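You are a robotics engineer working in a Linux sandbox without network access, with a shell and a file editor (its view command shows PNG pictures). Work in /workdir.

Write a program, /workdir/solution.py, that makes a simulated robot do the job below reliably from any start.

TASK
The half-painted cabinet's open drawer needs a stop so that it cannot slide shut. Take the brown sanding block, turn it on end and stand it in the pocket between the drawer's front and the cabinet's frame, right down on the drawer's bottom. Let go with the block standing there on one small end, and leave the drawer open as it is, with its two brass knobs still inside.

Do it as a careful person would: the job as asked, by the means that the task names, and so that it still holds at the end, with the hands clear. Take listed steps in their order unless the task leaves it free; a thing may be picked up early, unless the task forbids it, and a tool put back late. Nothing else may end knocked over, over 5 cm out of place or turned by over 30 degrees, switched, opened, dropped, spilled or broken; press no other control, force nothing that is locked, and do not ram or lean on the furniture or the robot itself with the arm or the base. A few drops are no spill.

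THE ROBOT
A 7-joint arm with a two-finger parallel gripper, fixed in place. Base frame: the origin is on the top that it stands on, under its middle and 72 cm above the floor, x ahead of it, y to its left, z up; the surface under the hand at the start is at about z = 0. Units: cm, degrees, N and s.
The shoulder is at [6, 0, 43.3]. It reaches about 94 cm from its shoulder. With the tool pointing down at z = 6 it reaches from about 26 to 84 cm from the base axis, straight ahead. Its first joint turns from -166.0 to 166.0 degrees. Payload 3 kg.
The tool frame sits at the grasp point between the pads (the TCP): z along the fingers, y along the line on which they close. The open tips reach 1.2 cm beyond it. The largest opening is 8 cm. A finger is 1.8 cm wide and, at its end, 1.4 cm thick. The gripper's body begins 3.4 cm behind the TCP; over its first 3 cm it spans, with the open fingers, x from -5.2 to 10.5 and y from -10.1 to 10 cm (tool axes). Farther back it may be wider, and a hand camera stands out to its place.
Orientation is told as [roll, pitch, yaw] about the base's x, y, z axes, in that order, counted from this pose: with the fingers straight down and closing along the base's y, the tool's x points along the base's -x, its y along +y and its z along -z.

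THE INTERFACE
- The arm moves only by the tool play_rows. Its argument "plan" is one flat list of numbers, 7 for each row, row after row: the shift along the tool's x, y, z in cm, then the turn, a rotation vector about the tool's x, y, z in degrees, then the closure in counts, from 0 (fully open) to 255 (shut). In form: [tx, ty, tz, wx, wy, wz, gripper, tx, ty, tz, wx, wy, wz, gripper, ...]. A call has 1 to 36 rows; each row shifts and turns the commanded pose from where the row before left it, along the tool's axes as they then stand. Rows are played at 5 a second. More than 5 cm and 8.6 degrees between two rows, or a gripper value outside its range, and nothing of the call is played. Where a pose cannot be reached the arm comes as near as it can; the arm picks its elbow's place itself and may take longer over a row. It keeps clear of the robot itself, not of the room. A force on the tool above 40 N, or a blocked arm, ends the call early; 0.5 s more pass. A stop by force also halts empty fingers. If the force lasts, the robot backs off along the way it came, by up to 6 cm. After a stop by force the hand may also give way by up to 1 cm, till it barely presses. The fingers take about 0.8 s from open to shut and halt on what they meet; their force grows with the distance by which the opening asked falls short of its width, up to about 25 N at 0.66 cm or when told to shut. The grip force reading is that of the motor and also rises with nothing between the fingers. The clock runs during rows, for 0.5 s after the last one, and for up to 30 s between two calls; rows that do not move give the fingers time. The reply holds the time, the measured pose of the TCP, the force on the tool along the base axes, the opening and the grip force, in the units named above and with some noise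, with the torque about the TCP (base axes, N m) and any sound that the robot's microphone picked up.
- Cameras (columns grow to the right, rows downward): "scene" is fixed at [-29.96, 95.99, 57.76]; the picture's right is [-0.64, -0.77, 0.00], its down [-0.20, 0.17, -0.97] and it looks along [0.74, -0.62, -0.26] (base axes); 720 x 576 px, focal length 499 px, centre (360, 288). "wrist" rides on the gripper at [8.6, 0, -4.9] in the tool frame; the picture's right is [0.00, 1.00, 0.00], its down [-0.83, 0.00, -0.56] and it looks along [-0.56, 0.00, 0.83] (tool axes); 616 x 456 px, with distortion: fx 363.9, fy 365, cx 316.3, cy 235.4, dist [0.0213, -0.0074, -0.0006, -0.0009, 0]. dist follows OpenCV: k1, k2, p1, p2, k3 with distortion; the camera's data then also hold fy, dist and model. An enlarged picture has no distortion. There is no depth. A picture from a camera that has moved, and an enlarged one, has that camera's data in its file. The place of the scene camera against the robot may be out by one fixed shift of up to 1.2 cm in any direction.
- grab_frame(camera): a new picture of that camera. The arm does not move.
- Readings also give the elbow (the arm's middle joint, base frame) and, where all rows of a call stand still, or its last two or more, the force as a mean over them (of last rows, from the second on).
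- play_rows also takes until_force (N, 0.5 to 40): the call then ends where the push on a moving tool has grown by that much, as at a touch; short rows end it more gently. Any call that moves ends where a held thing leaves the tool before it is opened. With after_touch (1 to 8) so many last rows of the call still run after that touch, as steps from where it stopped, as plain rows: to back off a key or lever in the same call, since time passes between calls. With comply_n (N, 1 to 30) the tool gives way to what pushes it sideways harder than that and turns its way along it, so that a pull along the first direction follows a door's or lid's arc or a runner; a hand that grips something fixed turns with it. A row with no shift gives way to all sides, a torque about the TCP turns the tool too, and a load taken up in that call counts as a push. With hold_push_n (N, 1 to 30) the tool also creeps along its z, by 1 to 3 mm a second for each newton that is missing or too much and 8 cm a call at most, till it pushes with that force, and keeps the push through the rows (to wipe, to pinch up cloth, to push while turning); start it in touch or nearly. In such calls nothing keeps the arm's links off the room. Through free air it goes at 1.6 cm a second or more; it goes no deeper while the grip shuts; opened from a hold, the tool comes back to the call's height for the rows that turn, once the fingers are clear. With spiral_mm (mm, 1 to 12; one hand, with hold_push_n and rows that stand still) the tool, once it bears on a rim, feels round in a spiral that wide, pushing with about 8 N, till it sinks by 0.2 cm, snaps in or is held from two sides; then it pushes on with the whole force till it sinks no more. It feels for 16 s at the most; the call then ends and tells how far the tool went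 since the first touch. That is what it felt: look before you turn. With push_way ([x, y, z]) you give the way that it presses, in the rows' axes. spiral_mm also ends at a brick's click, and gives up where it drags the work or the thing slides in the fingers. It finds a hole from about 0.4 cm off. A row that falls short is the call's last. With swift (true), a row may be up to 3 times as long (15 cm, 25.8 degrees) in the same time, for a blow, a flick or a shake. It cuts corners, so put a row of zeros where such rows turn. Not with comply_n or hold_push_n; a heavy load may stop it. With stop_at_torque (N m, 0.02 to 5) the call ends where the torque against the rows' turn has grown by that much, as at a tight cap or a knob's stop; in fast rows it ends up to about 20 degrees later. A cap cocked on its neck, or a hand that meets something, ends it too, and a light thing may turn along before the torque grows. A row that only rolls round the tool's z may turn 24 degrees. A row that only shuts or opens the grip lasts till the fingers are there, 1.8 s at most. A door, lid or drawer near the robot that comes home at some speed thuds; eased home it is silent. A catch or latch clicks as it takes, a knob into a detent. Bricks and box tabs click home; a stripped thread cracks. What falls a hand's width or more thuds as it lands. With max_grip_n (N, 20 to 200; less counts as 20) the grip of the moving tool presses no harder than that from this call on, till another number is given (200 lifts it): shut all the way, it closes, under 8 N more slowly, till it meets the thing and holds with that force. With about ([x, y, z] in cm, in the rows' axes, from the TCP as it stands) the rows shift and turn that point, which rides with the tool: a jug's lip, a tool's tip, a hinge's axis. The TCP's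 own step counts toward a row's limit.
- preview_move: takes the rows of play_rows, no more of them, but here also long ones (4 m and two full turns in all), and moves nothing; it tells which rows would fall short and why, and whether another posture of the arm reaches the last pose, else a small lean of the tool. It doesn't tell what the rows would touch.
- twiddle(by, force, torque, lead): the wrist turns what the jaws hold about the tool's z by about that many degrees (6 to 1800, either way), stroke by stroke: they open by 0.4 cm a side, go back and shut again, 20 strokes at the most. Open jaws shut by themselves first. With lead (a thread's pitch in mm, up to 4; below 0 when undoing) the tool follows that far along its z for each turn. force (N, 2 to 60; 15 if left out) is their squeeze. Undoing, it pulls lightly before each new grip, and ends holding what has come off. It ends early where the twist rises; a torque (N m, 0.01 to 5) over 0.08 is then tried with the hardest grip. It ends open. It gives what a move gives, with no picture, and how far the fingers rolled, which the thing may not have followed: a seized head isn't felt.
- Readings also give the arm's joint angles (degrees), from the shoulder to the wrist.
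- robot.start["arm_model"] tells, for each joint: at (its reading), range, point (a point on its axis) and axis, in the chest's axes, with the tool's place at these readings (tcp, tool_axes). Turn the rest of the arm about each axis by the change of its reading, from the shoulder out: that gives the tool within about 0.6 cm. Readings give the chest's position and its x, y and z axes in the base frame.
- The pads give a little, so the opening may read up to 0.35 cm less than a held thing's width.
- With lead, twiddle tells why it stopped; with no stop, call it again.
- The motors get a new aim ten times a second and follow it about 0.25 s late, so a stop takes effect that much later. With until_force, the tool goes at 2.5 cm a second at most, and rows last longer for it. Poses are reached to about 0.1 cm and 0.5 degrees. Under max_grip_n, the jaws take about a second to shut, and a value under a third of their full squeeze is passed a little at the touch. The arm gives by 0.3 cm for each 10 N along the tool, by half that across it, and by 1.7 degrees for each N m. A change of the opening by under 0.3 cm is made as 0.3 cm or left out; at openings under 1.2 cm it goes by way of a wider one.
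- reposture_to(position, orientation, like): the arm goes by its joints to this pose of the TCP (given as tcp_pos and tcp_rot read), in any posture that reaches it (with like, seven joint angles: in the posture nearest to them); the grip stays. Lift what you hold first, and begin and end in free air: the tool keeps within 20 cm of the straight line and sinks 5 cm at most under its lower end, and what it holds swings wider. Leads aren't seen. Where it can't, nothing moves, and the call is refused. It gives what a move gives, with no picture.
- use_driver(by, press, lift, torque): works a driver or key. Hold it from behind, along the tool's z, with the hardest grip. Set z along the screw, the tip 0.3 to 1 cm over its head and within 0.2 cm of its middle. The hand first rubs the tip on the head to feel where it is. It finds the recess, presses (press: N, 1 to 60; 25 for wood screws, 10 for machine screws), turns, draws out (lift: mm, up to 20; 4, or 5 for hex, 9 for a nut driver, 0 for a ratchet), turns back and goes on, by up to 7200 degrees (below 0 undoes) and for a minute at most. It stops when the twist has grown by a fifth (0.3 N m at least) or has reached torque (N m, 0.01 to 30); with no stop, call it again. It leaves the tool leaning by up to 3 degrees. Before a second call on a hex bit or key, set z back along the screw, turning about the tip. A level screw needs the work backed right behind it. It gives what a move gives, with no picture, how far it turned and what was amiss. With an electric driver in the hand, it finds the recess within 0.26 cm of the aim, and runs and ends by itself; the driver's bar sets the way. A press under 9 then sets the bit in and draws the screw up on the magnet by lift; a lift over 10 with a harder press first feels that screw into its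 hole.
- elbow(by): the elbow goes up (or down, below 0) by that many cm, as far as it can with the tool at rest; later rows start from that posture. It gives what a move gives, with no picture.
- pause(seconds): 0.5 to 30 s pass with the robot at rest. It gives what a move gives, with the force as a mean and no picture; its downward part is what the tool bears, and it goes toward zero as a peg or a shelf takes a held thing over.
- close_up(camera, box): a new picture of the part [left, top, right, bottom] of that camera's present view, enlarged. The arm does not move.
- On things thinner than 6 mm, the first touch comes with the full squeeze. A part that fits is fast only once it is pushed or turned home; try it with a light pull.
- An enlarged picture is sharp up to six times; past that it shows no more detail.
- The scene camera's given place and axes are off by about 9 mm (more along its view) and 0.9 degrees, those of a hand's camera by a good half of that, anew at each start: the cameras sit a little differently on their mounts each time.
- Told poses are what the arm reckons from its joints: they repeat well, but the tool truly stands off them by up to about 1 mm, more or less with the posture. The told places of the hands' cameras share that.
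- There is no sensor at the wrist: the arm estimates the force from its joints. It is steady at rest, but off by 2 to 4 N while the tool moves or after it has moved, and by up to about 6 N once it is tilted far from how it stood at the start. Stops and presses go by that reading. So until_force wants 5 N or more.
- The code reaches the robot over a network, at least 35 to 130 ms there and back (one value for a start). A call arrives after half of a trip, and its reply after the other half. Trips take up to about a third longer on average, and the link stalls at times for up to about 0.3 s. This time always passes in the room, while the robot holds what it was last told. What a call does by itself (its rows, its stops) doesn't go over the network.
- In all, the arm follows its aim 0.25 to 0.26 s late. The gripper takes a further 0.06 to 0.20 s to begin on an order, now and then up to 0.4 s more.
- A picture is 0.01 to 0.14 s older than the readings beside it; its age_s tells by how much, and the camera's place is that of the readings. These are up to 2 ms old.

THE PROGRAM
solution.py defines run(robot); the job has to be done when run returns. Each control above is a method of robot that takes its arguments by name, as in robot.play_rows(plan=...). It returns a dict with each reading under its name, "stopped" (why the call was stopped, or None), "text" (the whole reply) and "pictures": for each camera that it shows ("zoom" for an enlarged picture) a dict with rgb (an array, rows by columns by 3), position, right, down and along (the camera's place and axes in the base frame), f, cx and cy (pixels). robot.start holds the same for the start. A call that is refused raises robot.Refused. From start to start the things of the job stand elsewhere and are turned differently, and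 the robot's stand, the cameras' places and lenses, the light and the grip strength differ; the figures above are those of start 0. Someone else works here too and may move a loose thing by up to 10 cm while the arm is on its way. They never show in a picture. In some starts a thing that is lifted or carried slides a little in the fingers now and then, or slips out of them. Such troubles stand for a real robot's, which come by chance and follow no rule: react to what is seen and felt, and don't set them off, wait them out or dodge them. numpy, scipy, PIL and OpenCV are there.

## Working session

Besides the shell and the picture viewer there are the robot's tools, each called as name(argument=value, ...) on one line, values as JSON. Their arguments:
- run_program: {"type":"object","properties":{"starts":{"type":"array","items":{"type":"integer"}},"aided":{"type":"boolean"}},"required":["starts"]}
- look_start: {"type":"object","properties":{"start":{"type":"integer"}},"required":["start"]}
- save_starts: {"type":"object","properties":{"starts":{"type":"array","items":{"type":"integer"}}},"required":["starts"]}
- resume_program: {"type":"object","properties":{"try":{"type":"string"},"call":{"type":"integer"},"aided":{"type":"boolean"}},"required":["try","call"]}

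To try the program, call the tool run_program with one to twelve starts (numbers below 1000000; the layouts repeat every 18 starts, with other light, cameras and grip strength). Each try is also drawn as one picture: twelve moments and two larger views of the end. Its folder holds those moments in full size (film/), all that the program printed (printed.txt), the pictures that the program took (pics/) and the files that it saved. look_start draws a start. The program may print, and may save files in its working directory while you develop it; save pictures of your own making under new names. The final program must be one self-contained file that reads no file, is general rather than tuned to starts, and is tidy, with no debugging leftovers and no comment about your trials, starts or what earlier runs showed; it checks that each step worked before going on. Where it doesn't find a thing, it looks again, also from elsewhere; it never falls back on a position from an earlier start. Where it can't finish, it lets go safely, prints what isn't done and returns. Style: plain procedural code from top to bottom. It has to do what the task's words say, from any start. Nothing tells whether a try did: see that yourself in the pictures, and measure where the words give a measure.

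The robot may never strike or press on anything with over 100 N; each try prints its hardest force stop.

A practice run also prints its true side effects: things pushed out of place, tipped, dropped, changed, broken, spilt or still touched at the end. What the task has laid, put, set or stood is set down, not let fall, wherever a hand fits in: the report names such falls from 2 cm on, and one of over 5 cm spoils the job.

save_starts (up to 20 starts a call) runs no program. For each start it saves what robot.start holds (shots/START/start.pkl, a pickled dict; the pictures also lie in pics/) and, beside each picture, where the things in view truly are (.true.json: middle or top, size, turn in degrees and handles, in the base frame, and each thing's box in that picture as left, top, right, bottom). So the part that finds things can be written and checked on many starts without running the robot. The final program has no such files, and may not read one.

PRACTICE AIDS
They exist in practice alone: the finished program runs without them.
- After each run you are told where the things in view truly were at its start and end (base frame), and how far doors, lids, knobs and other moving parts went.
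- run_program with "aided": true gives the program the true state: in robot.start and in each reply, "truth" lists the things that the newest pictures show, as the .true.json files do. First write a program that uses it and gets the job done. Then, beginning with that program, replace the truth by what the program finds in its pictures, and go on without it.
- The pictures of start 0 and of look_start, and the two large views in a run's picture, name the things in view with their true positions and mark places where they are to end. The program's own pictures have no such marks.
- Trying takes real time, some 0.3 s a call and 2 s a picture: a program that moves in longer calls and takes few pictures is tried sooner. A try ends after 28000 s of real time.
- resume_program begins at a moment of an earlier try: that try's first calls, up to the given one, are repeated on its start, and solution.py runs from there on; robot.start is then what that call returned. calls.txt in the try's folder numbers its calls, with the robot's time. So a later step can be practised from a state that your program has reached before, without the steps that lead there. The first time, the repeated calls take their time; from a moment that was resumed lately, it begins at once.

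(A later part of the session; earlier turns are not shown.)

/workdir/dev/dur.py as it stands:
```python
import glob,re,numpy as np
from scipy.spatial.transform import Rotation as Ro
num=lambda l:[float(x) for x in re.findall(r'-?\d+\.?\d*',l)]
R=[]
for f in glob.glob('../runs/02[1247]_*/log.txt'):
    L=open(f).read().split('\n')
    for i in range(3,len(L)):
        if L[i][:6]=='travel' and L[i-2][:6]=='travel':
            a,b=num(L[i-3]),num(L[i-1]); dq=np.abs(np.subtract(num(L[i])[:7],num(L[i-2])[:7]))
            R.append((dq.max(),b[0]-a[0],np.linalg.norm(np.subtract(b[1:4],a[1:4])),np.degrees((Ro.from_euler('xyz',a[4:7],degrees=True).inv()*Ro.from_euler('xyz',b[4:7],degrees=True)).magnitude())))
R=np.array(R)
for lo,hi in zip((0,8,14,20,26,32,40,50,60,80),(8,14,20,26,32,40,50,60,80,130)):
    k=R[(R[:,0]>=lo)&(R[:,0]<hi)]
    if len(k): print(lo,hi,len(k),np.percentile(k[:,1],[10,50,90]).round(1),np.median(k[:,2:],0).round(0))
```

```bash
cd /workdir/dev; python dur.py; grep -h "^travel" ../runs/028_*/log.txt | awk '{for(i=1;i<=NF;i++) if($i=="dev") print $(i+1)}' | sort -n | tail -3; grep -B8 -m1 "TROUBLE the block has slipped" ../runs/027_start16/log.txt | cut -c1-200
```

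```text
0 8 17 [0.8 0.9 1.3] [6. 7.]
8 14 34 [1.  1.1 1.8] [10. 15.]
14 20 49 [1.2 1.3 2. ] [16. 24.]
20 26 154 [1.3 1.5 2.1] [18. 22.]
26 32 111 [1.4 1.6 2.2] [21. 28.]
32 40 111 [1.5 1.7 2.5] [19. 40.]
40 50 74 [1.7 1.9 2.5] [15. 48.]
50 60 61 [2.  2.1 2.7] [17. 66.]
60 80 77 [2.2 2.4 2.6] [10. 78.]
80 130 50 [2.7 3.  3.7] [14. 98.]
12.7
15.3
24.3
TRUTH [61.2, -46.4, 9.0] -119.0 0 [7.5, 10.5]
match 90 [ 0.02 -0.   -0.02 -0.12  0.44 -0.01] 0.44
hold [-2.94 -0.    1.28] block [ 61.18 -46.48   8.96] tilt 0.6
go a free spot of the bench 20 4 [3.8 7. ] 3
   @ 96.4 [62.53, -45.41, 14.72] [-38.8, -12.3, -42.3] [0.4, -2.9, -1.7] 6.15 38.8 None []
travel [-25.  55.  -9.  81. -44.  52.  47.] dev 1.1 elbow [[0.2 0.1]] room [7.3]
   @ 98.5 [61.28, -45.83, 14.86] [-32.7, 18.1, -2.2] [1.5, -3.7, -4.0] 0.0 0.0 the held thing left the tool; the commanded pose is now the  []
travel [-21.  54.  -9.  90. -87.  60. -39.] dev 38.8 elbow [[4.8 7.8]] room [6.5]
TROUBLE the block has slipped out of the fingers
```

run_program(starts=[3013,3014,3015,3016,3017,3018,3019,3020,3021,3022,3023,3024])

```text
start 3013: the program ran to its end; ended at 174 s after 111 calls; force stops 0; side effects: none; picture: runs/045_start3013/film.png
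truly, at the start (base frame, cm): sanding block middle [74.7, 14.2, 1.5], turned 9.0 degrees; drawer top [54.3, -11.5, 42.4], turned -135.0 degrees; brass drop pull middle [46.7, -4.1, 44.4], turned to 0.0 degrees (shut 0.0, open 150.0); cabinet drawer middle [53.7, -10.9, 45.1], slid to 13.0 (shut 0.0, open 13.0); wet paint brush middle [51.1, -26.1, 53.7], turned 46.0 degrees; spare brass knob middle [46.0, -17.7, 43.7], turned -135.0 degrees; spare brass knob middle [60.8, -2.8, 43.7], turned -135.0 degrees
truly, at the end (base frame, cm): sanding block middle [54.4, -11.6, 47.9], turned 135.0 degrees; drawer top [54.3, -11.5, 42.4], turned -135.0 degrees; wet paint brush middle [51.1, -26.1, 53.7], turned 46.0 degrees; cabinet drawer middle [53.7, -10.9, 45.1], slid to 13.0 (shut 0.0, open 13.0); brass drop pull middle [46.7, -4.1, 44.4], turned to 0.0 degrees (shut 0.0, open 150.0); spare brass knob middle [46.0, -17.7, 43.7], turned -135.0 degrees; spare brass knob middle [60.8, -2.8, 43.7], turned -135.0 degrees
truly, parts that move: brass drop pull turns from 0 (shut) to 150 (open) degrees: 0 at the start, 0 to 0 on the way, 0 at the end; cabinet drawer slides from 0 (shut) to 130 (open) mm: 130 at the start, 130 to 130 on the way, 130 at the end; mirror door turns from 0 (shut) to 120 (open) degrees: 0 at the start, 0 to 0 on the way, 0 at the end; desk fan speed dial turns from 0 (shut) to 120 (open) degrees: 0 at the start, 0 to 0 on the way, 0 at the end; desk fan vanes turns from 0 (shut) to 180 (open) degrees: 0 at the start, 0 to 0 on the way, 0 at the end
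Setback: the block is not where it was.
Done: the block stands in the pocket, and the drawer is open with both knobs in it.

start 3014: the program ran to its end; ended at 145 s after 90 calls; force stops 0; side effects: none; picture: runs/045_start3014/film.png
truly, at the start (base frame, cm): sanding block middle [68.8, 7.6, 1.5], turned 10.0 degrees; brass drop pull middle [43.2, -7.7, 44.4], turned to 0.0 degrees (shut 0.0, open 150.0); cabinet drawer middle [50.1, -14.4, 45.1], slid to 13.0 (shut 0.0, open 13.0); wet paint brush middle [47.6, -29.6, 53.7], turned 46.0 degrees
truly, at the end (base frame, cm): sanding block middle [51.1, -15.1, 47.9], turned 135.0 degrees; drawer top [50.7, -15.0, 42.4], turned -135.0 degrees; wet paint brush middle [47.6, -29.6, 53.7], turned 46.0 degrees; cabinet drawer middle [50.1, -14.4, 45.1], slid to 13.0 (shut 0.0, open 13.0); brass drop pull middle [43.2, -7.7, 44.4], turned to 0.0 degrees (shut 0.0, open 150.0); spare brass knob middle [42.4, -21.2, 43.7], turned -135.0 degrees; spare brass knob middle [57.3, -6.4, 43.7], turned -135.0 degrees
truly, parts that move: brass drop pull turns from 0 (shut) to 150 (open) degrees: 0 at the start, 0 to 0 on the way, 0 at the end; cabinet drawer slides from 0 (shut) to 130 (open) mm: 130 at the start, 130 to 130 on the way, 130 at the end; mirror door turns from 0 (shut) to 120 (open) degrees: 0 at the start, 0 to 0 on the way, 0 at the end; desk fan vanes turns from 0 (shut) to 180 (open) degrees: 0 at the start, 0 to 0 on the way, 0 at the end; desk fan speed dial turns from 0 (shut) to 120 (open) degrees: 0 at the start, 0 to 0 on the way, 0 at the end
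Done: the block stands in the pocket, and the drawer is open with both knobs in it.

start 3015: the program ran to its end; ended at 200 s after 125 calls; force stops 0; side effects: none; picture: runs/045_start3015/film.png
truly, at the start (base frame, cm): sanding block middle [40.8, -34.5, 1.5], turned -39.0 degrees; brass drop pull middle [36.0, -59.9, 44.4], turned to 0.0 degrees (shut 0.0, open 150.0)
truly, at the end (base frame, cm): sanding block middle [46.6, -57.8, 47.9], turned 0.0 degrees; drawer top [46.5, -59.8, 42.4], turned -90.0 degrees; spare brass knob middle [45.0, -49.0, 43.7], turned -90.0 degrees; cabinet drawer middle [45.6, -59.8, 45.1], slid to 13.0 (shut 0.0, open 13.0); brass drop pull middle [36.0, -59.9, 44.4], turned to 0.0 degrees (shut 0.0, open 150.0); wet paint brush middle [54.6, -72.3, 53.7], turned 91.0 degrees; spare brass knob middle [45.0, -70.0, 43.7], turned -90.0 degrees
truly, parts that move: brass drop pull turns from 0 (shut) to 150 (open) degrees: 0 at the start, 0 to 0 on the way, 0 at the end; cabinet drawer slides from 0 (shut) to 130 (open) mm: 130 at the start, 130 to 130 on the way, 130 at the end; mirror door turns from 0 (shut) to 120 (open) degrees: 0 at the start, 0 to 0 on the way, 0 at the end; water mister trigger turns from 0 (shut) to 20 (open) degrees: -0 at the start, -0 to -0 on the way, -0 at the end
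Setback: the block is not where it was.
Setback: the block does not show where it was set down.
Done: the block stands in the pocket, and the drawer is open with both knobs in it.

start 3016: the program ran to its end; ended at 142 s after 89 calls; force stops 0; side effects: none; picture: runs/045_start3016/film.png
truly, at the start (base frame, cm): sanding block middle [35.7, 55.2, 1.5], turned -156.0 degrees; brass drop pull middle [36.0, 25.1, 44.4], turned to 0.0 degrees (shut 0.0, open 150.0); cabinet drawer middle [45.7, 25.2, 45.1], slid to 13.0 (shut 0.0, open 13.0); spare brass knob middle [45.0, 15.0, 43.7], turned -90.0 degrees; wet paint brush middle [54.6, 12.7, 53.7], turned 91.0 degrees
truly, at the end (base frame, cm): sanding block middle [46.6, 25.3, 47.9], turned 0.0 degrees; drawer top [46.5, 25.2, 42.4], turned -90.0 degrees; wet paint brush middle [54.6, 12.7, 53.7], turned 91.0 degrees; cabinet drawer middle [45.7, 25.2, 45.1], slid to 13.0 (shut 0.0, open 13.0); brass drop pull middle [36.0, 25.1, 44.4], turned to 0.0 degrees (shut 0.0, open 150.0); spare brass knob middle [45.0, 15.0, 43.7], turned -90.0 degrees; spare brass knob middle [45.0, 36.0, 43.7], turned -90.0 degrees
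truly, parts that move: brass drop pull turns from 0 (shut) to 150 (open) degrees: 0 at the start, 0 to 0 on the way, 0 at the end; cabinet drawer slides from 0 (shut) to 130 (open) mm: 130 at the start, 130 to 130 on the way, 130 at the end; mirror door turns from 0 (shut) to 120 (open) degrees: 0 at the start, 0 to 0 on the way, 0 at the end; desk fan vanes turns from 0 (shut) to 180 (open) degrees: 0 at the start, 0 to 0 on the way, 0 at the end; water mister trigger turns from 0 (shut) to 20 (open) degrees: -0 at the start, -0 to -0 on the way, -0 at the end
Done: the block stands in the pocket, and the drawer is open with both knobs in it.

start 3017: the program ran to its end; ended at 202 s after 132 calls; force stops 0; side effects: none; picture: runs/045_start3017/film.png
truly, at the start (base frame, cm): sanding block middle [36.4, 62.3, 1.5], turned -94.0 degrees; brass drop pull middle [36.0, 30.1, 44.4], turned to 0.0 degrees (shut 0.0, open 150.0); cabinet drawer middle [45.7, 30.2, 45.1], slid to 13.0 (shut 0.0, open 13.0); wet paint brush middle [54.6, 17.7, 53.7], turned 91.0 degrees
truly, at the end (base frame, cm): sanding block middle [46.9, 30.2, 47.9], turned 0.0 degrees; drawer top [46.5, 30.2, 42.4], turned -90.0 degrees; wet paint brush middle [54.6, 17.7, 53.7], turned 91.0 degrees; cabinet drawer middle [45.7, 30.2, 45.1], slid to 13.0 (shut 0.0, open 13.0); brass drop pull middle [36.0, 30.1, 44.4], turned to 0.0 degrees (shut 0.0, open 150.0); spare brass knob middle [45.0, 20.0, 43.7], turned -90.0 degrees; spare brass knob middle [45.0, 41.0, 43.7], turned -90.0 degrees
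truly, parts that move: brass drop pull turns from 0 (shut) to 150 (open) degrees: 0 at the start, 0 to 0 on the way, 0 at the end; cabinet drawer slides from 0 (shut) to 130 (open) mm: 130 at the start, 130 to 130 on the way, 130 at the end; mirror door turns from 0 (shut) to 120 (open) degrees: 0 at the start, 0 to 0 on the way, 0 at the end; water mister trigger turns from 0 (shut) to 20 (open) degrees: -0 at the start, -0 to -0 on the way, -0 at the end
Setback: the block has slipped out of the fingers.
Done: the block stands in the pocket, and the drawer is open with both knobs in it.

start 3018: the program ran to its end; ended at 203 s after 131 calls; force stops 0; side effects: none; picture: runs/045_start3018/film.png
truly, at the start (base frame, cm): sanding block middle [73.5, 15.0, 1.5], turned -103.0 degrees; drawer top [54.3, -11.5, 42.4], turned -135.0 degrees; wet paint brush middle [51.1, -26.1, 53.7], turned 46.0 degrees; spare brass knob middle [46.0, -17.7, 43.7], turned -135.0 degrees; cabinet drawer middle [53.7, -10.9, 45.1], slid to 13.0 (shut 0.0, open 13.0); brass drop pull middle [46.7, -4.1, 44.4], turned to 0.0 degrees (shut 0.0, open 150.0); spare brass knob middle [60.8, -2.8, 43.7], turned -135.0 degrees; mirrored cabinet middle [64.9, -22.1, 34.1], turned -135.0 degrees
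truly, at the end (base frame, cm): sanding block middle [54.7, -11.6, 47.9], turned -45.0 degrees; drawer top [54.3, -11.5, 42.4], turned -135.0 degrees; wet paint brush middle [51.1, -26.1, 53.7], turned 46.0 degrees; cabinet drawer middle [53.7, -10.9, 45.1], slid to 13.0 (shut 0.0, open 13.0); brass drop pull middle [46.7, -4.1, 44.4], turned to 0.0 degrees (shut 0.0, open 150.0); spare brass knob middle [46.0, -17.7, 43.7], turned -135.0 degrees; spare brass knob middle [60.8, -2.8, 43.7], turned -135.0 degrees
truly, parts that move: cabinet drawer slides from 0 (shut) to 130 (open) mm: 130 at the start, 130 to 130 on the way, 130 at the end; brass drop pull turns from 0 (shut) to 150 (open) degrees: 0 at the start, 0 to 0 on the way, 0 at the end; mirror door turns from 0 (shut) to 120 (open) degrees: 0 at the start, 0 to 0 on the way, 0 at the end; desk fan speed dial turns from 0 (shut) to 120 (open) degrees: 0 at the start, 0 to 0 on the way, 0 at the end; desk fan vanes turns from 0 (shut) to 180 (open) degrees: 0 at the start, 0 to 0 on the way, 0 at the end
Setback: the block has slipped out of the fingers.
Done: the block stands in the pocket, and the drawer is open with both knobs in it.

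start 3019: the program ran to its end; ended at 148 s after 90 calls; force stops 0; side effects: none; picture: runs/045_start3019/film.png
truly, at the start (base frame, cm): sanding block middle [42.5, -9.4, 1.5], turned 64.0 degrees; drawer top [46.5, -39.8, 42.4], turned -90.0 degrees; spare brass knob middle [45.0, -29.0, 43.7], turned -90.0 degrees; cabinet drawer middle [45.7, -39.8, 45.1], slid to 13.0 (shut 0.0, open 13.0); brass drop pull middle [36.0, -39.9, 44.4], turned to 0.0 degrees (shut 0.0, open 150.0); wet paint brush middle [54.6, -52.3, 53.7], turned 91.0 degrees
truly, at the end (base frame, cm): sanding block middle [46.6, -39.9, 47.9], turned -180.0 degrees; spare brass knob middle [45.0, -29.0, 43.7], turned -90.0 degrees; wet paint brush middle [54.6, -52.3, 53.7], turned 91.0 degrees; cabinet drawer middle [45.7, -39.8, 45.1], slid to 13.0 (shut 0.0, open 13.0); brass drop pull middle [36.0, -39.9, 44.4], turned to 0.0 degrees (shut 0.0, open 150.0); spare brass knob middle [45.0, -50.0, 43.7], turned -90.0 degrees
truly, parts that move: cabinet drawer slides from 0 (shut) to 130 (open) mm: 130 at the start, 130 to 130 on the way, 130 at the end; brass drop pull turns from 0 (shut) to 150 (open) degrees: 0 at the start, 0 to 0 on the way, 0 at the end; mirror door turns from 0 (shut) to 120 (open) degrees: 0 at the start, 0 to 0 on the way, 0 at the end
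Done: the block stands in the pocket, and the drawer is open with both knobs in it.

start 3020: the program ran to its end; ended at 183 s after 117 calls; force stops 0; side effects: none; picture: runs/045_start3020/film.png
truly, at the start (base frame, cm): sanding block middle [42.4, 59.8, 1.5], turned 44.0 degrees; drawer top [46.5, 30.2, 42.4], turned -90.0 degrees; wet paint brush middle [54.6, 17.7, 53.7], turned 91.0 degrees; spare brass knob middle [45.0, 20.0, 43.7], turned -90.0 degrees; cabinet drawer middle [45.7, 30.2, 45.1], slid to 13.0 (shut 0.0, open 13.0); brass drop pull middle [36.0, 30.1, 44.4], turned to 0.0 degrees (shut 0.0, open 150.0)
truly, at the end (base frame, cm): sanding block middle [46.5, 30.3, 47.9], turned 0.0 degrees; wet paint brush middle [54.6, 17.7, 53.7], turned 91.0 degrees; cabinet drawer middle [45.7, 30.2, 45.1], slid to 13.0 (shut 0.0, open 13.0); brass drop pull middle [36.0, 30.1, 44.4], turned to 0.0 degrees (shut 0.0, open 150.0); spare brass knob middle [45.0, 20.0, 43.7], turned -90.0 degrees; spare brass knob middle [45.0, 41.0, 43.7], turned -90.0 degrees
truly, parts that move: cabinet drawer slides from 0 (shut) to 130 (open) mm: 130 at the start, 130 to 130 on the way, 130 at the end; brass drop pull turns from 0 (shut) to 150 (open) degrees: 0 at the start, 0 to 0 on the way, 0 at the end; mirror door turns from 0 (shut) to 120 (open) degrees: 0 at the start, 0 to 0 on the way, 0 at the end; desk fan speed dial turns from 0 (shut) to 120 (open) degrees: 0 at the start, 0 to 0 on the way, 0 at the end; desk fan vanes turns from 0 (shut) to 180 (open) degrees: 0 at the start, 0 to 0 on the way, 0 at the end
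Done: the block stands in the pocket, and the drawer is open with both knobs in it.

start 3021: the program ran to its end; ended at 284 s after 181 calls; force stops 0; side effects: none; picture: runs/045_start3021/film.png
truly, at the start (base frame, cm): sanding block middle [39.0, 61.3, 1.5], turned -89.0 degrees; brass drop pull middle [36.0, 30.1, 44.4], turned to 0.0 degrees (shut 0.0, open 150.0); cabinet drawer middle [45.7, 30.2, 45.1], slid to 13.0 (shut 0.0, open 13.0)
truly, at the end (base frame, cm): sanding block middle [46.8, 30.2, 47.9], turned 0.0 degrees; drawer top [46.5, 30.2, 42.4], turned -90.0 degrees; wet paint brush middle [54.6, 17.7, 53.7], turned 91.0 degrees; cabinet drawer middle [45.7, 30.2, 45.1], slid to 13.0 (shut 0.0, open 13.0); brass drop pull middle [36.0, 30.1, 44.4], turned to -0.0 degrees (shut 0.0, open 150.0); spare brass knob middle [45.0, 20.0, 43.7], turned -90.0 degrees; spare brass knob middle [45.0, 41.0, 43.7], turned -90.0 degrees
truly, parts that move: brass drop pull turns from 0 (shut) to 150 (open) degrees: 0 at the start, 0 to 0 on the way, -0 at the end; cabinet drawer slides from 0 (shut) to 130 (open) mm: 130 at the start, 130 to 130 on the way, 130 at the end; mirror door turns from 0 (shut) to 120 (open) degrees: 0 at the start, 0 to 0 on the way, 0 at the end; desk fan speed dial turns from 0 (shut) to 120 (open) degrees: 0 at the start, 0 to 0 on the way, 0 at the end; desk fan vanes turns from 0 (shut) to 180 (open) degrees: 0 at the start, 0 to 0 on the way, 0 at the end
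Setback: the block has slipped out of the fingers.
Setback: the block has slipped out of the fingers.
The block has slid toward the fingertips: it is set down and taken again.
Done: the block stands in the pocket, and the drawer is open with both knobs in it.

start 3022: the program ran to its end; ended at 200 s after 123 calls; force stops 0; side effects: none; picture: runs/045_start3022/film.png
truly, at the start (base frame, cm): sanding block middle [56.2, -43.2, 1.5], turned -122.0 degrees; drawer top [30.2, -46.5, 42.4], turned 180.0 degrees; wet paint brush middle [17.7, -54.6, 53.7], turned 1.0 degrees; cabinet drawer middle [30.2, -45.7, 45.1], slid to 13.0 (shut 0.0, open 13.0); spare brass knob middle [20.0, -45.0, 43.7], turned 180.0 degrees; brass drop pull middle [30.1, -36.0, 44.4], turned to 0.0 degrees (shut 0.0, open 150.0); spare brass knob middle [41.0, -45.0, 43.7], turned 180.0 degrees; mirrored cabinet middle [30.2, -61.5, 34.1], turned 180.0 degrees; mirror door middle [30.2, -52.9, 25.1], turned to 0.0 degrees (shut 0.0, open 120.0)
truly, at the end (base frame, cm): sanding block middle [30.3, -46.8, 47.9], turned 90.0 degrees; drawer top [30.2, -46.5, 42.4], turned 180.0 degrees; wet paint brush middle [17.7, -54.6, 53.7], turned 1.0 degrees; cabinet drawer middle [30.2, -45.7, 45.1], slid to 13.0 (shut 0.0, open 13.0); brass drop pull middle [30.1, -36.0, 44.4], turned to -0.0 degrees (shut 0.0, open 150.0); spare brass knob middle [20.0, -45.0, 43.7], turned 180.0 degrees; spare brass knob middle [41.0, -45.0, 43.7], turned 180.0 degrees
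truly, parts that move: cabinet drawer slides from 0 (shut) to 130 (open) mm: 130 at the start, 130 to 130 on the way, 130 at the end; brass drop pull turns from 0 (shut) to 150 (open) degrees: 0 at the start, 0 to 0 on the way, -0 at the end; mirror door turns from 0 (shut) to 120 (open) degrees: 0 at the start, 0 to 0 on the way, 0 at the end; desk fan speed dial turns from 0 (shut) to 120 (open) degrees: 0 at the start, 0 to 0 on the way, 0 at the end
Setback: the block is not where it was.
Done: the block stands in the pocket, and the drawer is open with both knobs in it.

start 3023: the program ran to its end; ended at 135 s after 90 calls; force stops 0; side effects: none; picture: runs/045_start3023/film.png
truly, at the start (base frame, cm): sanding block middle [37.0, 57.1, 1.5], turned -152.0 degrees; drawer top [46.5, 25.2, 42.4], turned -90.0 degrees; cabinet drawer middle [45.7, 25.2, 45.1], slid to 13.0 (shut 0.0, open 13.0); wet paint brush middle [54.6, 12.7, 53.7], turned 91.0 degrees; brass drop pull middle [36.0, 25.1, 44.4], turned to 0.0 degrees (shut 0.0, open 150.0); spare brass knob middle [45.0, 36.0, 43.7], turned -90.0 degrees; spare brass knob middle [45.0, 15.0, 43.7], turned -90.0 degrees; mirrored cabinet middle [61.5, 25.2, 34.1], turned -90.0 degrees; mirror door middle [52.9, 25.2, 25.1], turned to 0.0 degrees (shut 0.0, open 120.0)
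truly, at the end (base frame, cm): sanding block middle [46.8, 25.4, 47.9], turned -180.0 degrees; drawer top [46.5, 25.2, 42.4], turned -90.0 degrees; wet paint brush middle [54.6, 12.7, 53.7], turned 91.0 degrees; cabinet drawer middle [45.7, 25.2, 45.1], slid to 13.0 (shut 0.0, open 13.0); brass drop pull middle [36.0, 25.1, 44.4], turned to 0.0 degrees (shut 0.0, open 150.0); spare brass knob middle [45.0, 15.0, 43.7], turned -90.0 degrees; spare brass knob middle [45.0, 36.0, 43.7], turned -90.0 degrees
truly, parts that move: cabinet drawer slides from 0 (shut) to 130 (open) mm: 130 at the start, 130 to 130 on the way, 130 at the end; brass drop pull turns from 0 (shut) to 150 (open) degrees: 0 at the start, 0 to 0 on the way, 0 at the end; mirror door turns from 0 (shut) to 120 (open) degrees: 0 at the start, 0 to 0 on the way, 0 at the end; desk fan vanes turns from 0 (shut) to 180 (open) degrees: 0 at the start, 0 to 0 on the way, 0 at the end; desk fan speed dial turns from 0 (shut) to 120 (open) degrees: 0 at the start, 0 to 0 on the way, 0 at the end; water mister trigger turns from 0 (shut) to 20 (open) degrees: -0 at the start, -0 to -0 on the way, -0 at the end
Done: the block stands in the pocket, and the drawer is open with both knobs in it.

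start 3024: the program ran to its end; ended at 181 s after 113 calls; force stops 0; side effects: none; picture: runs/045_start3024/film.png
truly, at the start (base frame, cm): sanding block middle [37.3, 63.5, 1.5], turned -136.0 degrees; drawer top [46.5, 35.2, 42.4], turned -90.0 degrees; wet paint brush middle [54.6, 22.7, 53.7], turned 91.0 degrees; spare brass knob middle [45.0, 25.0, 43.7], turned -90.0 degrees; cabinet drawer middle [45.7, 35.2, 45.1], slid to 13.0 (shut 0.0, open 13.0); brass drop pull middle [36.0, 35.1, 44.4], turned to 0.0 degrees (shut 0.0, open 150.0); spare brass knob middle [45.0, 46.0, 43.7], turned -90.0 degrees; mirrored cabinet middle [61.5, 35.2, 34.1], turned -90.0 degrees
truly, at the end (base frame, cm): sanding block middle [46.7, 35.2, 47.9], turned -180.0 degrees; wet paint brush middle [54.6, 22.7, 53.7], turned 91.0 degrees; spare brass knob middle [45.0, 25.0, 43.7], turned -90.0 degrees; cabinet drawer middle [45.7, 35.2, 45.1], slid to 13.0 (shut 0.0, open 13.0); brass drop pull middle [36.0, 35.1, 44.4], turned to 0.0 degrees (shut 0.0, open 150.0); spare brass knob middle [45.0, 46.0, 43.7], turned -90.0 degrees; mirrored cabinet middle [61.5, 35.2, 34.1], turned -90.0 degrees
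truly, parts that move: cabinet drawer slides from 0 (shut) to 130 (open) mm: 130 at the start, 130 to 130 on the way, 130 at the end; brass drop pull turns from 0 (shut) to 150 (open) degrees: 0 at the start, 0 to 0 on the way, 0 at the end; mirror door turns from 0 (shut) to 120 (open) degrees: 0 at the start, 0 to 0 on the way, 0 at the end; desk fan speed dial turns from 0 (shut) to 120 (open) degrees: 0 at the start, 0 to 0 on the way, 0 at the end; desk fan vanes turns from 0 (shut) to 180 (open) degrees: 0 at the start, 0 to 0 on the way, 0 at the end
Done: the block stands in the pocket, and the drawer is open with both knobs in it.
```

```bash
cd /workdir; cmp solution.py dev/release2.py && cmp solution.py runs/045_start3024/solution.py && echo same; echo "slipped:" $(grep -l "slipped" runs/04[45]_*/printed.txt | wc -l) "events" $(cat runs/04[45]_*/printed.txt | grep -c slipped) "moved:" $(grep -l "not where it was" runs/04[45]_*/printed.txt | wc -l); cd runs/045_start3015; python - <<'E'
import glob,cv2,numpy as np
f=sorted(glob.glob('pics/*.png')); s=[i for i,x in enumerate(f) if 'scene' in x][-1]
w=[x for x in f[:s] if 'wrist' in x][-2:]+[f[s]]+[x for x in f[s:] if 'wrist' in x][:1]
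print(w); cv2.imwrite('/tmp/m1.png',np.hstack([cv2.resize(cv2.imread(x),(380,290),interpolation=cv2.INTER_AREA) for x in w]))
E
```

```text
same
slipped: 7 events 15 moved: 6
['pics/088_wrist.png', 'pics/093_wrist.png', 'pics/095_scene.png', 'pics/100_wrist.png']
```

View /tmp/m1.png

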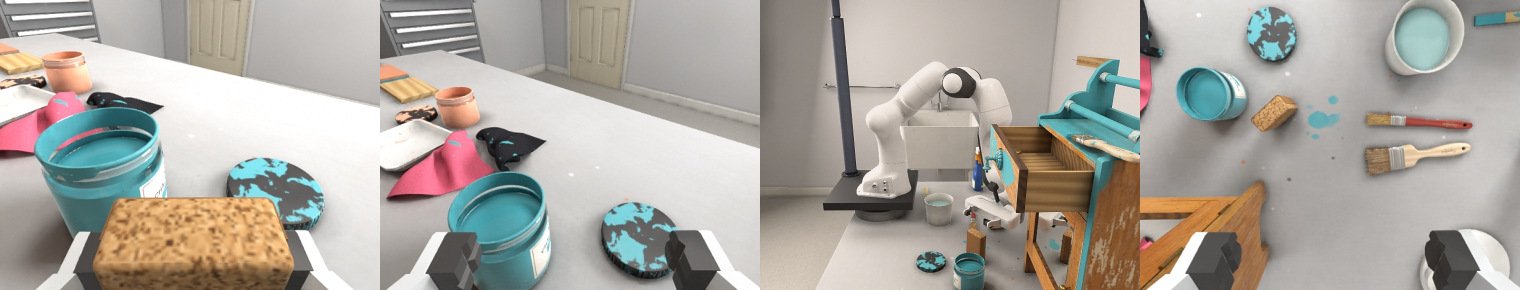

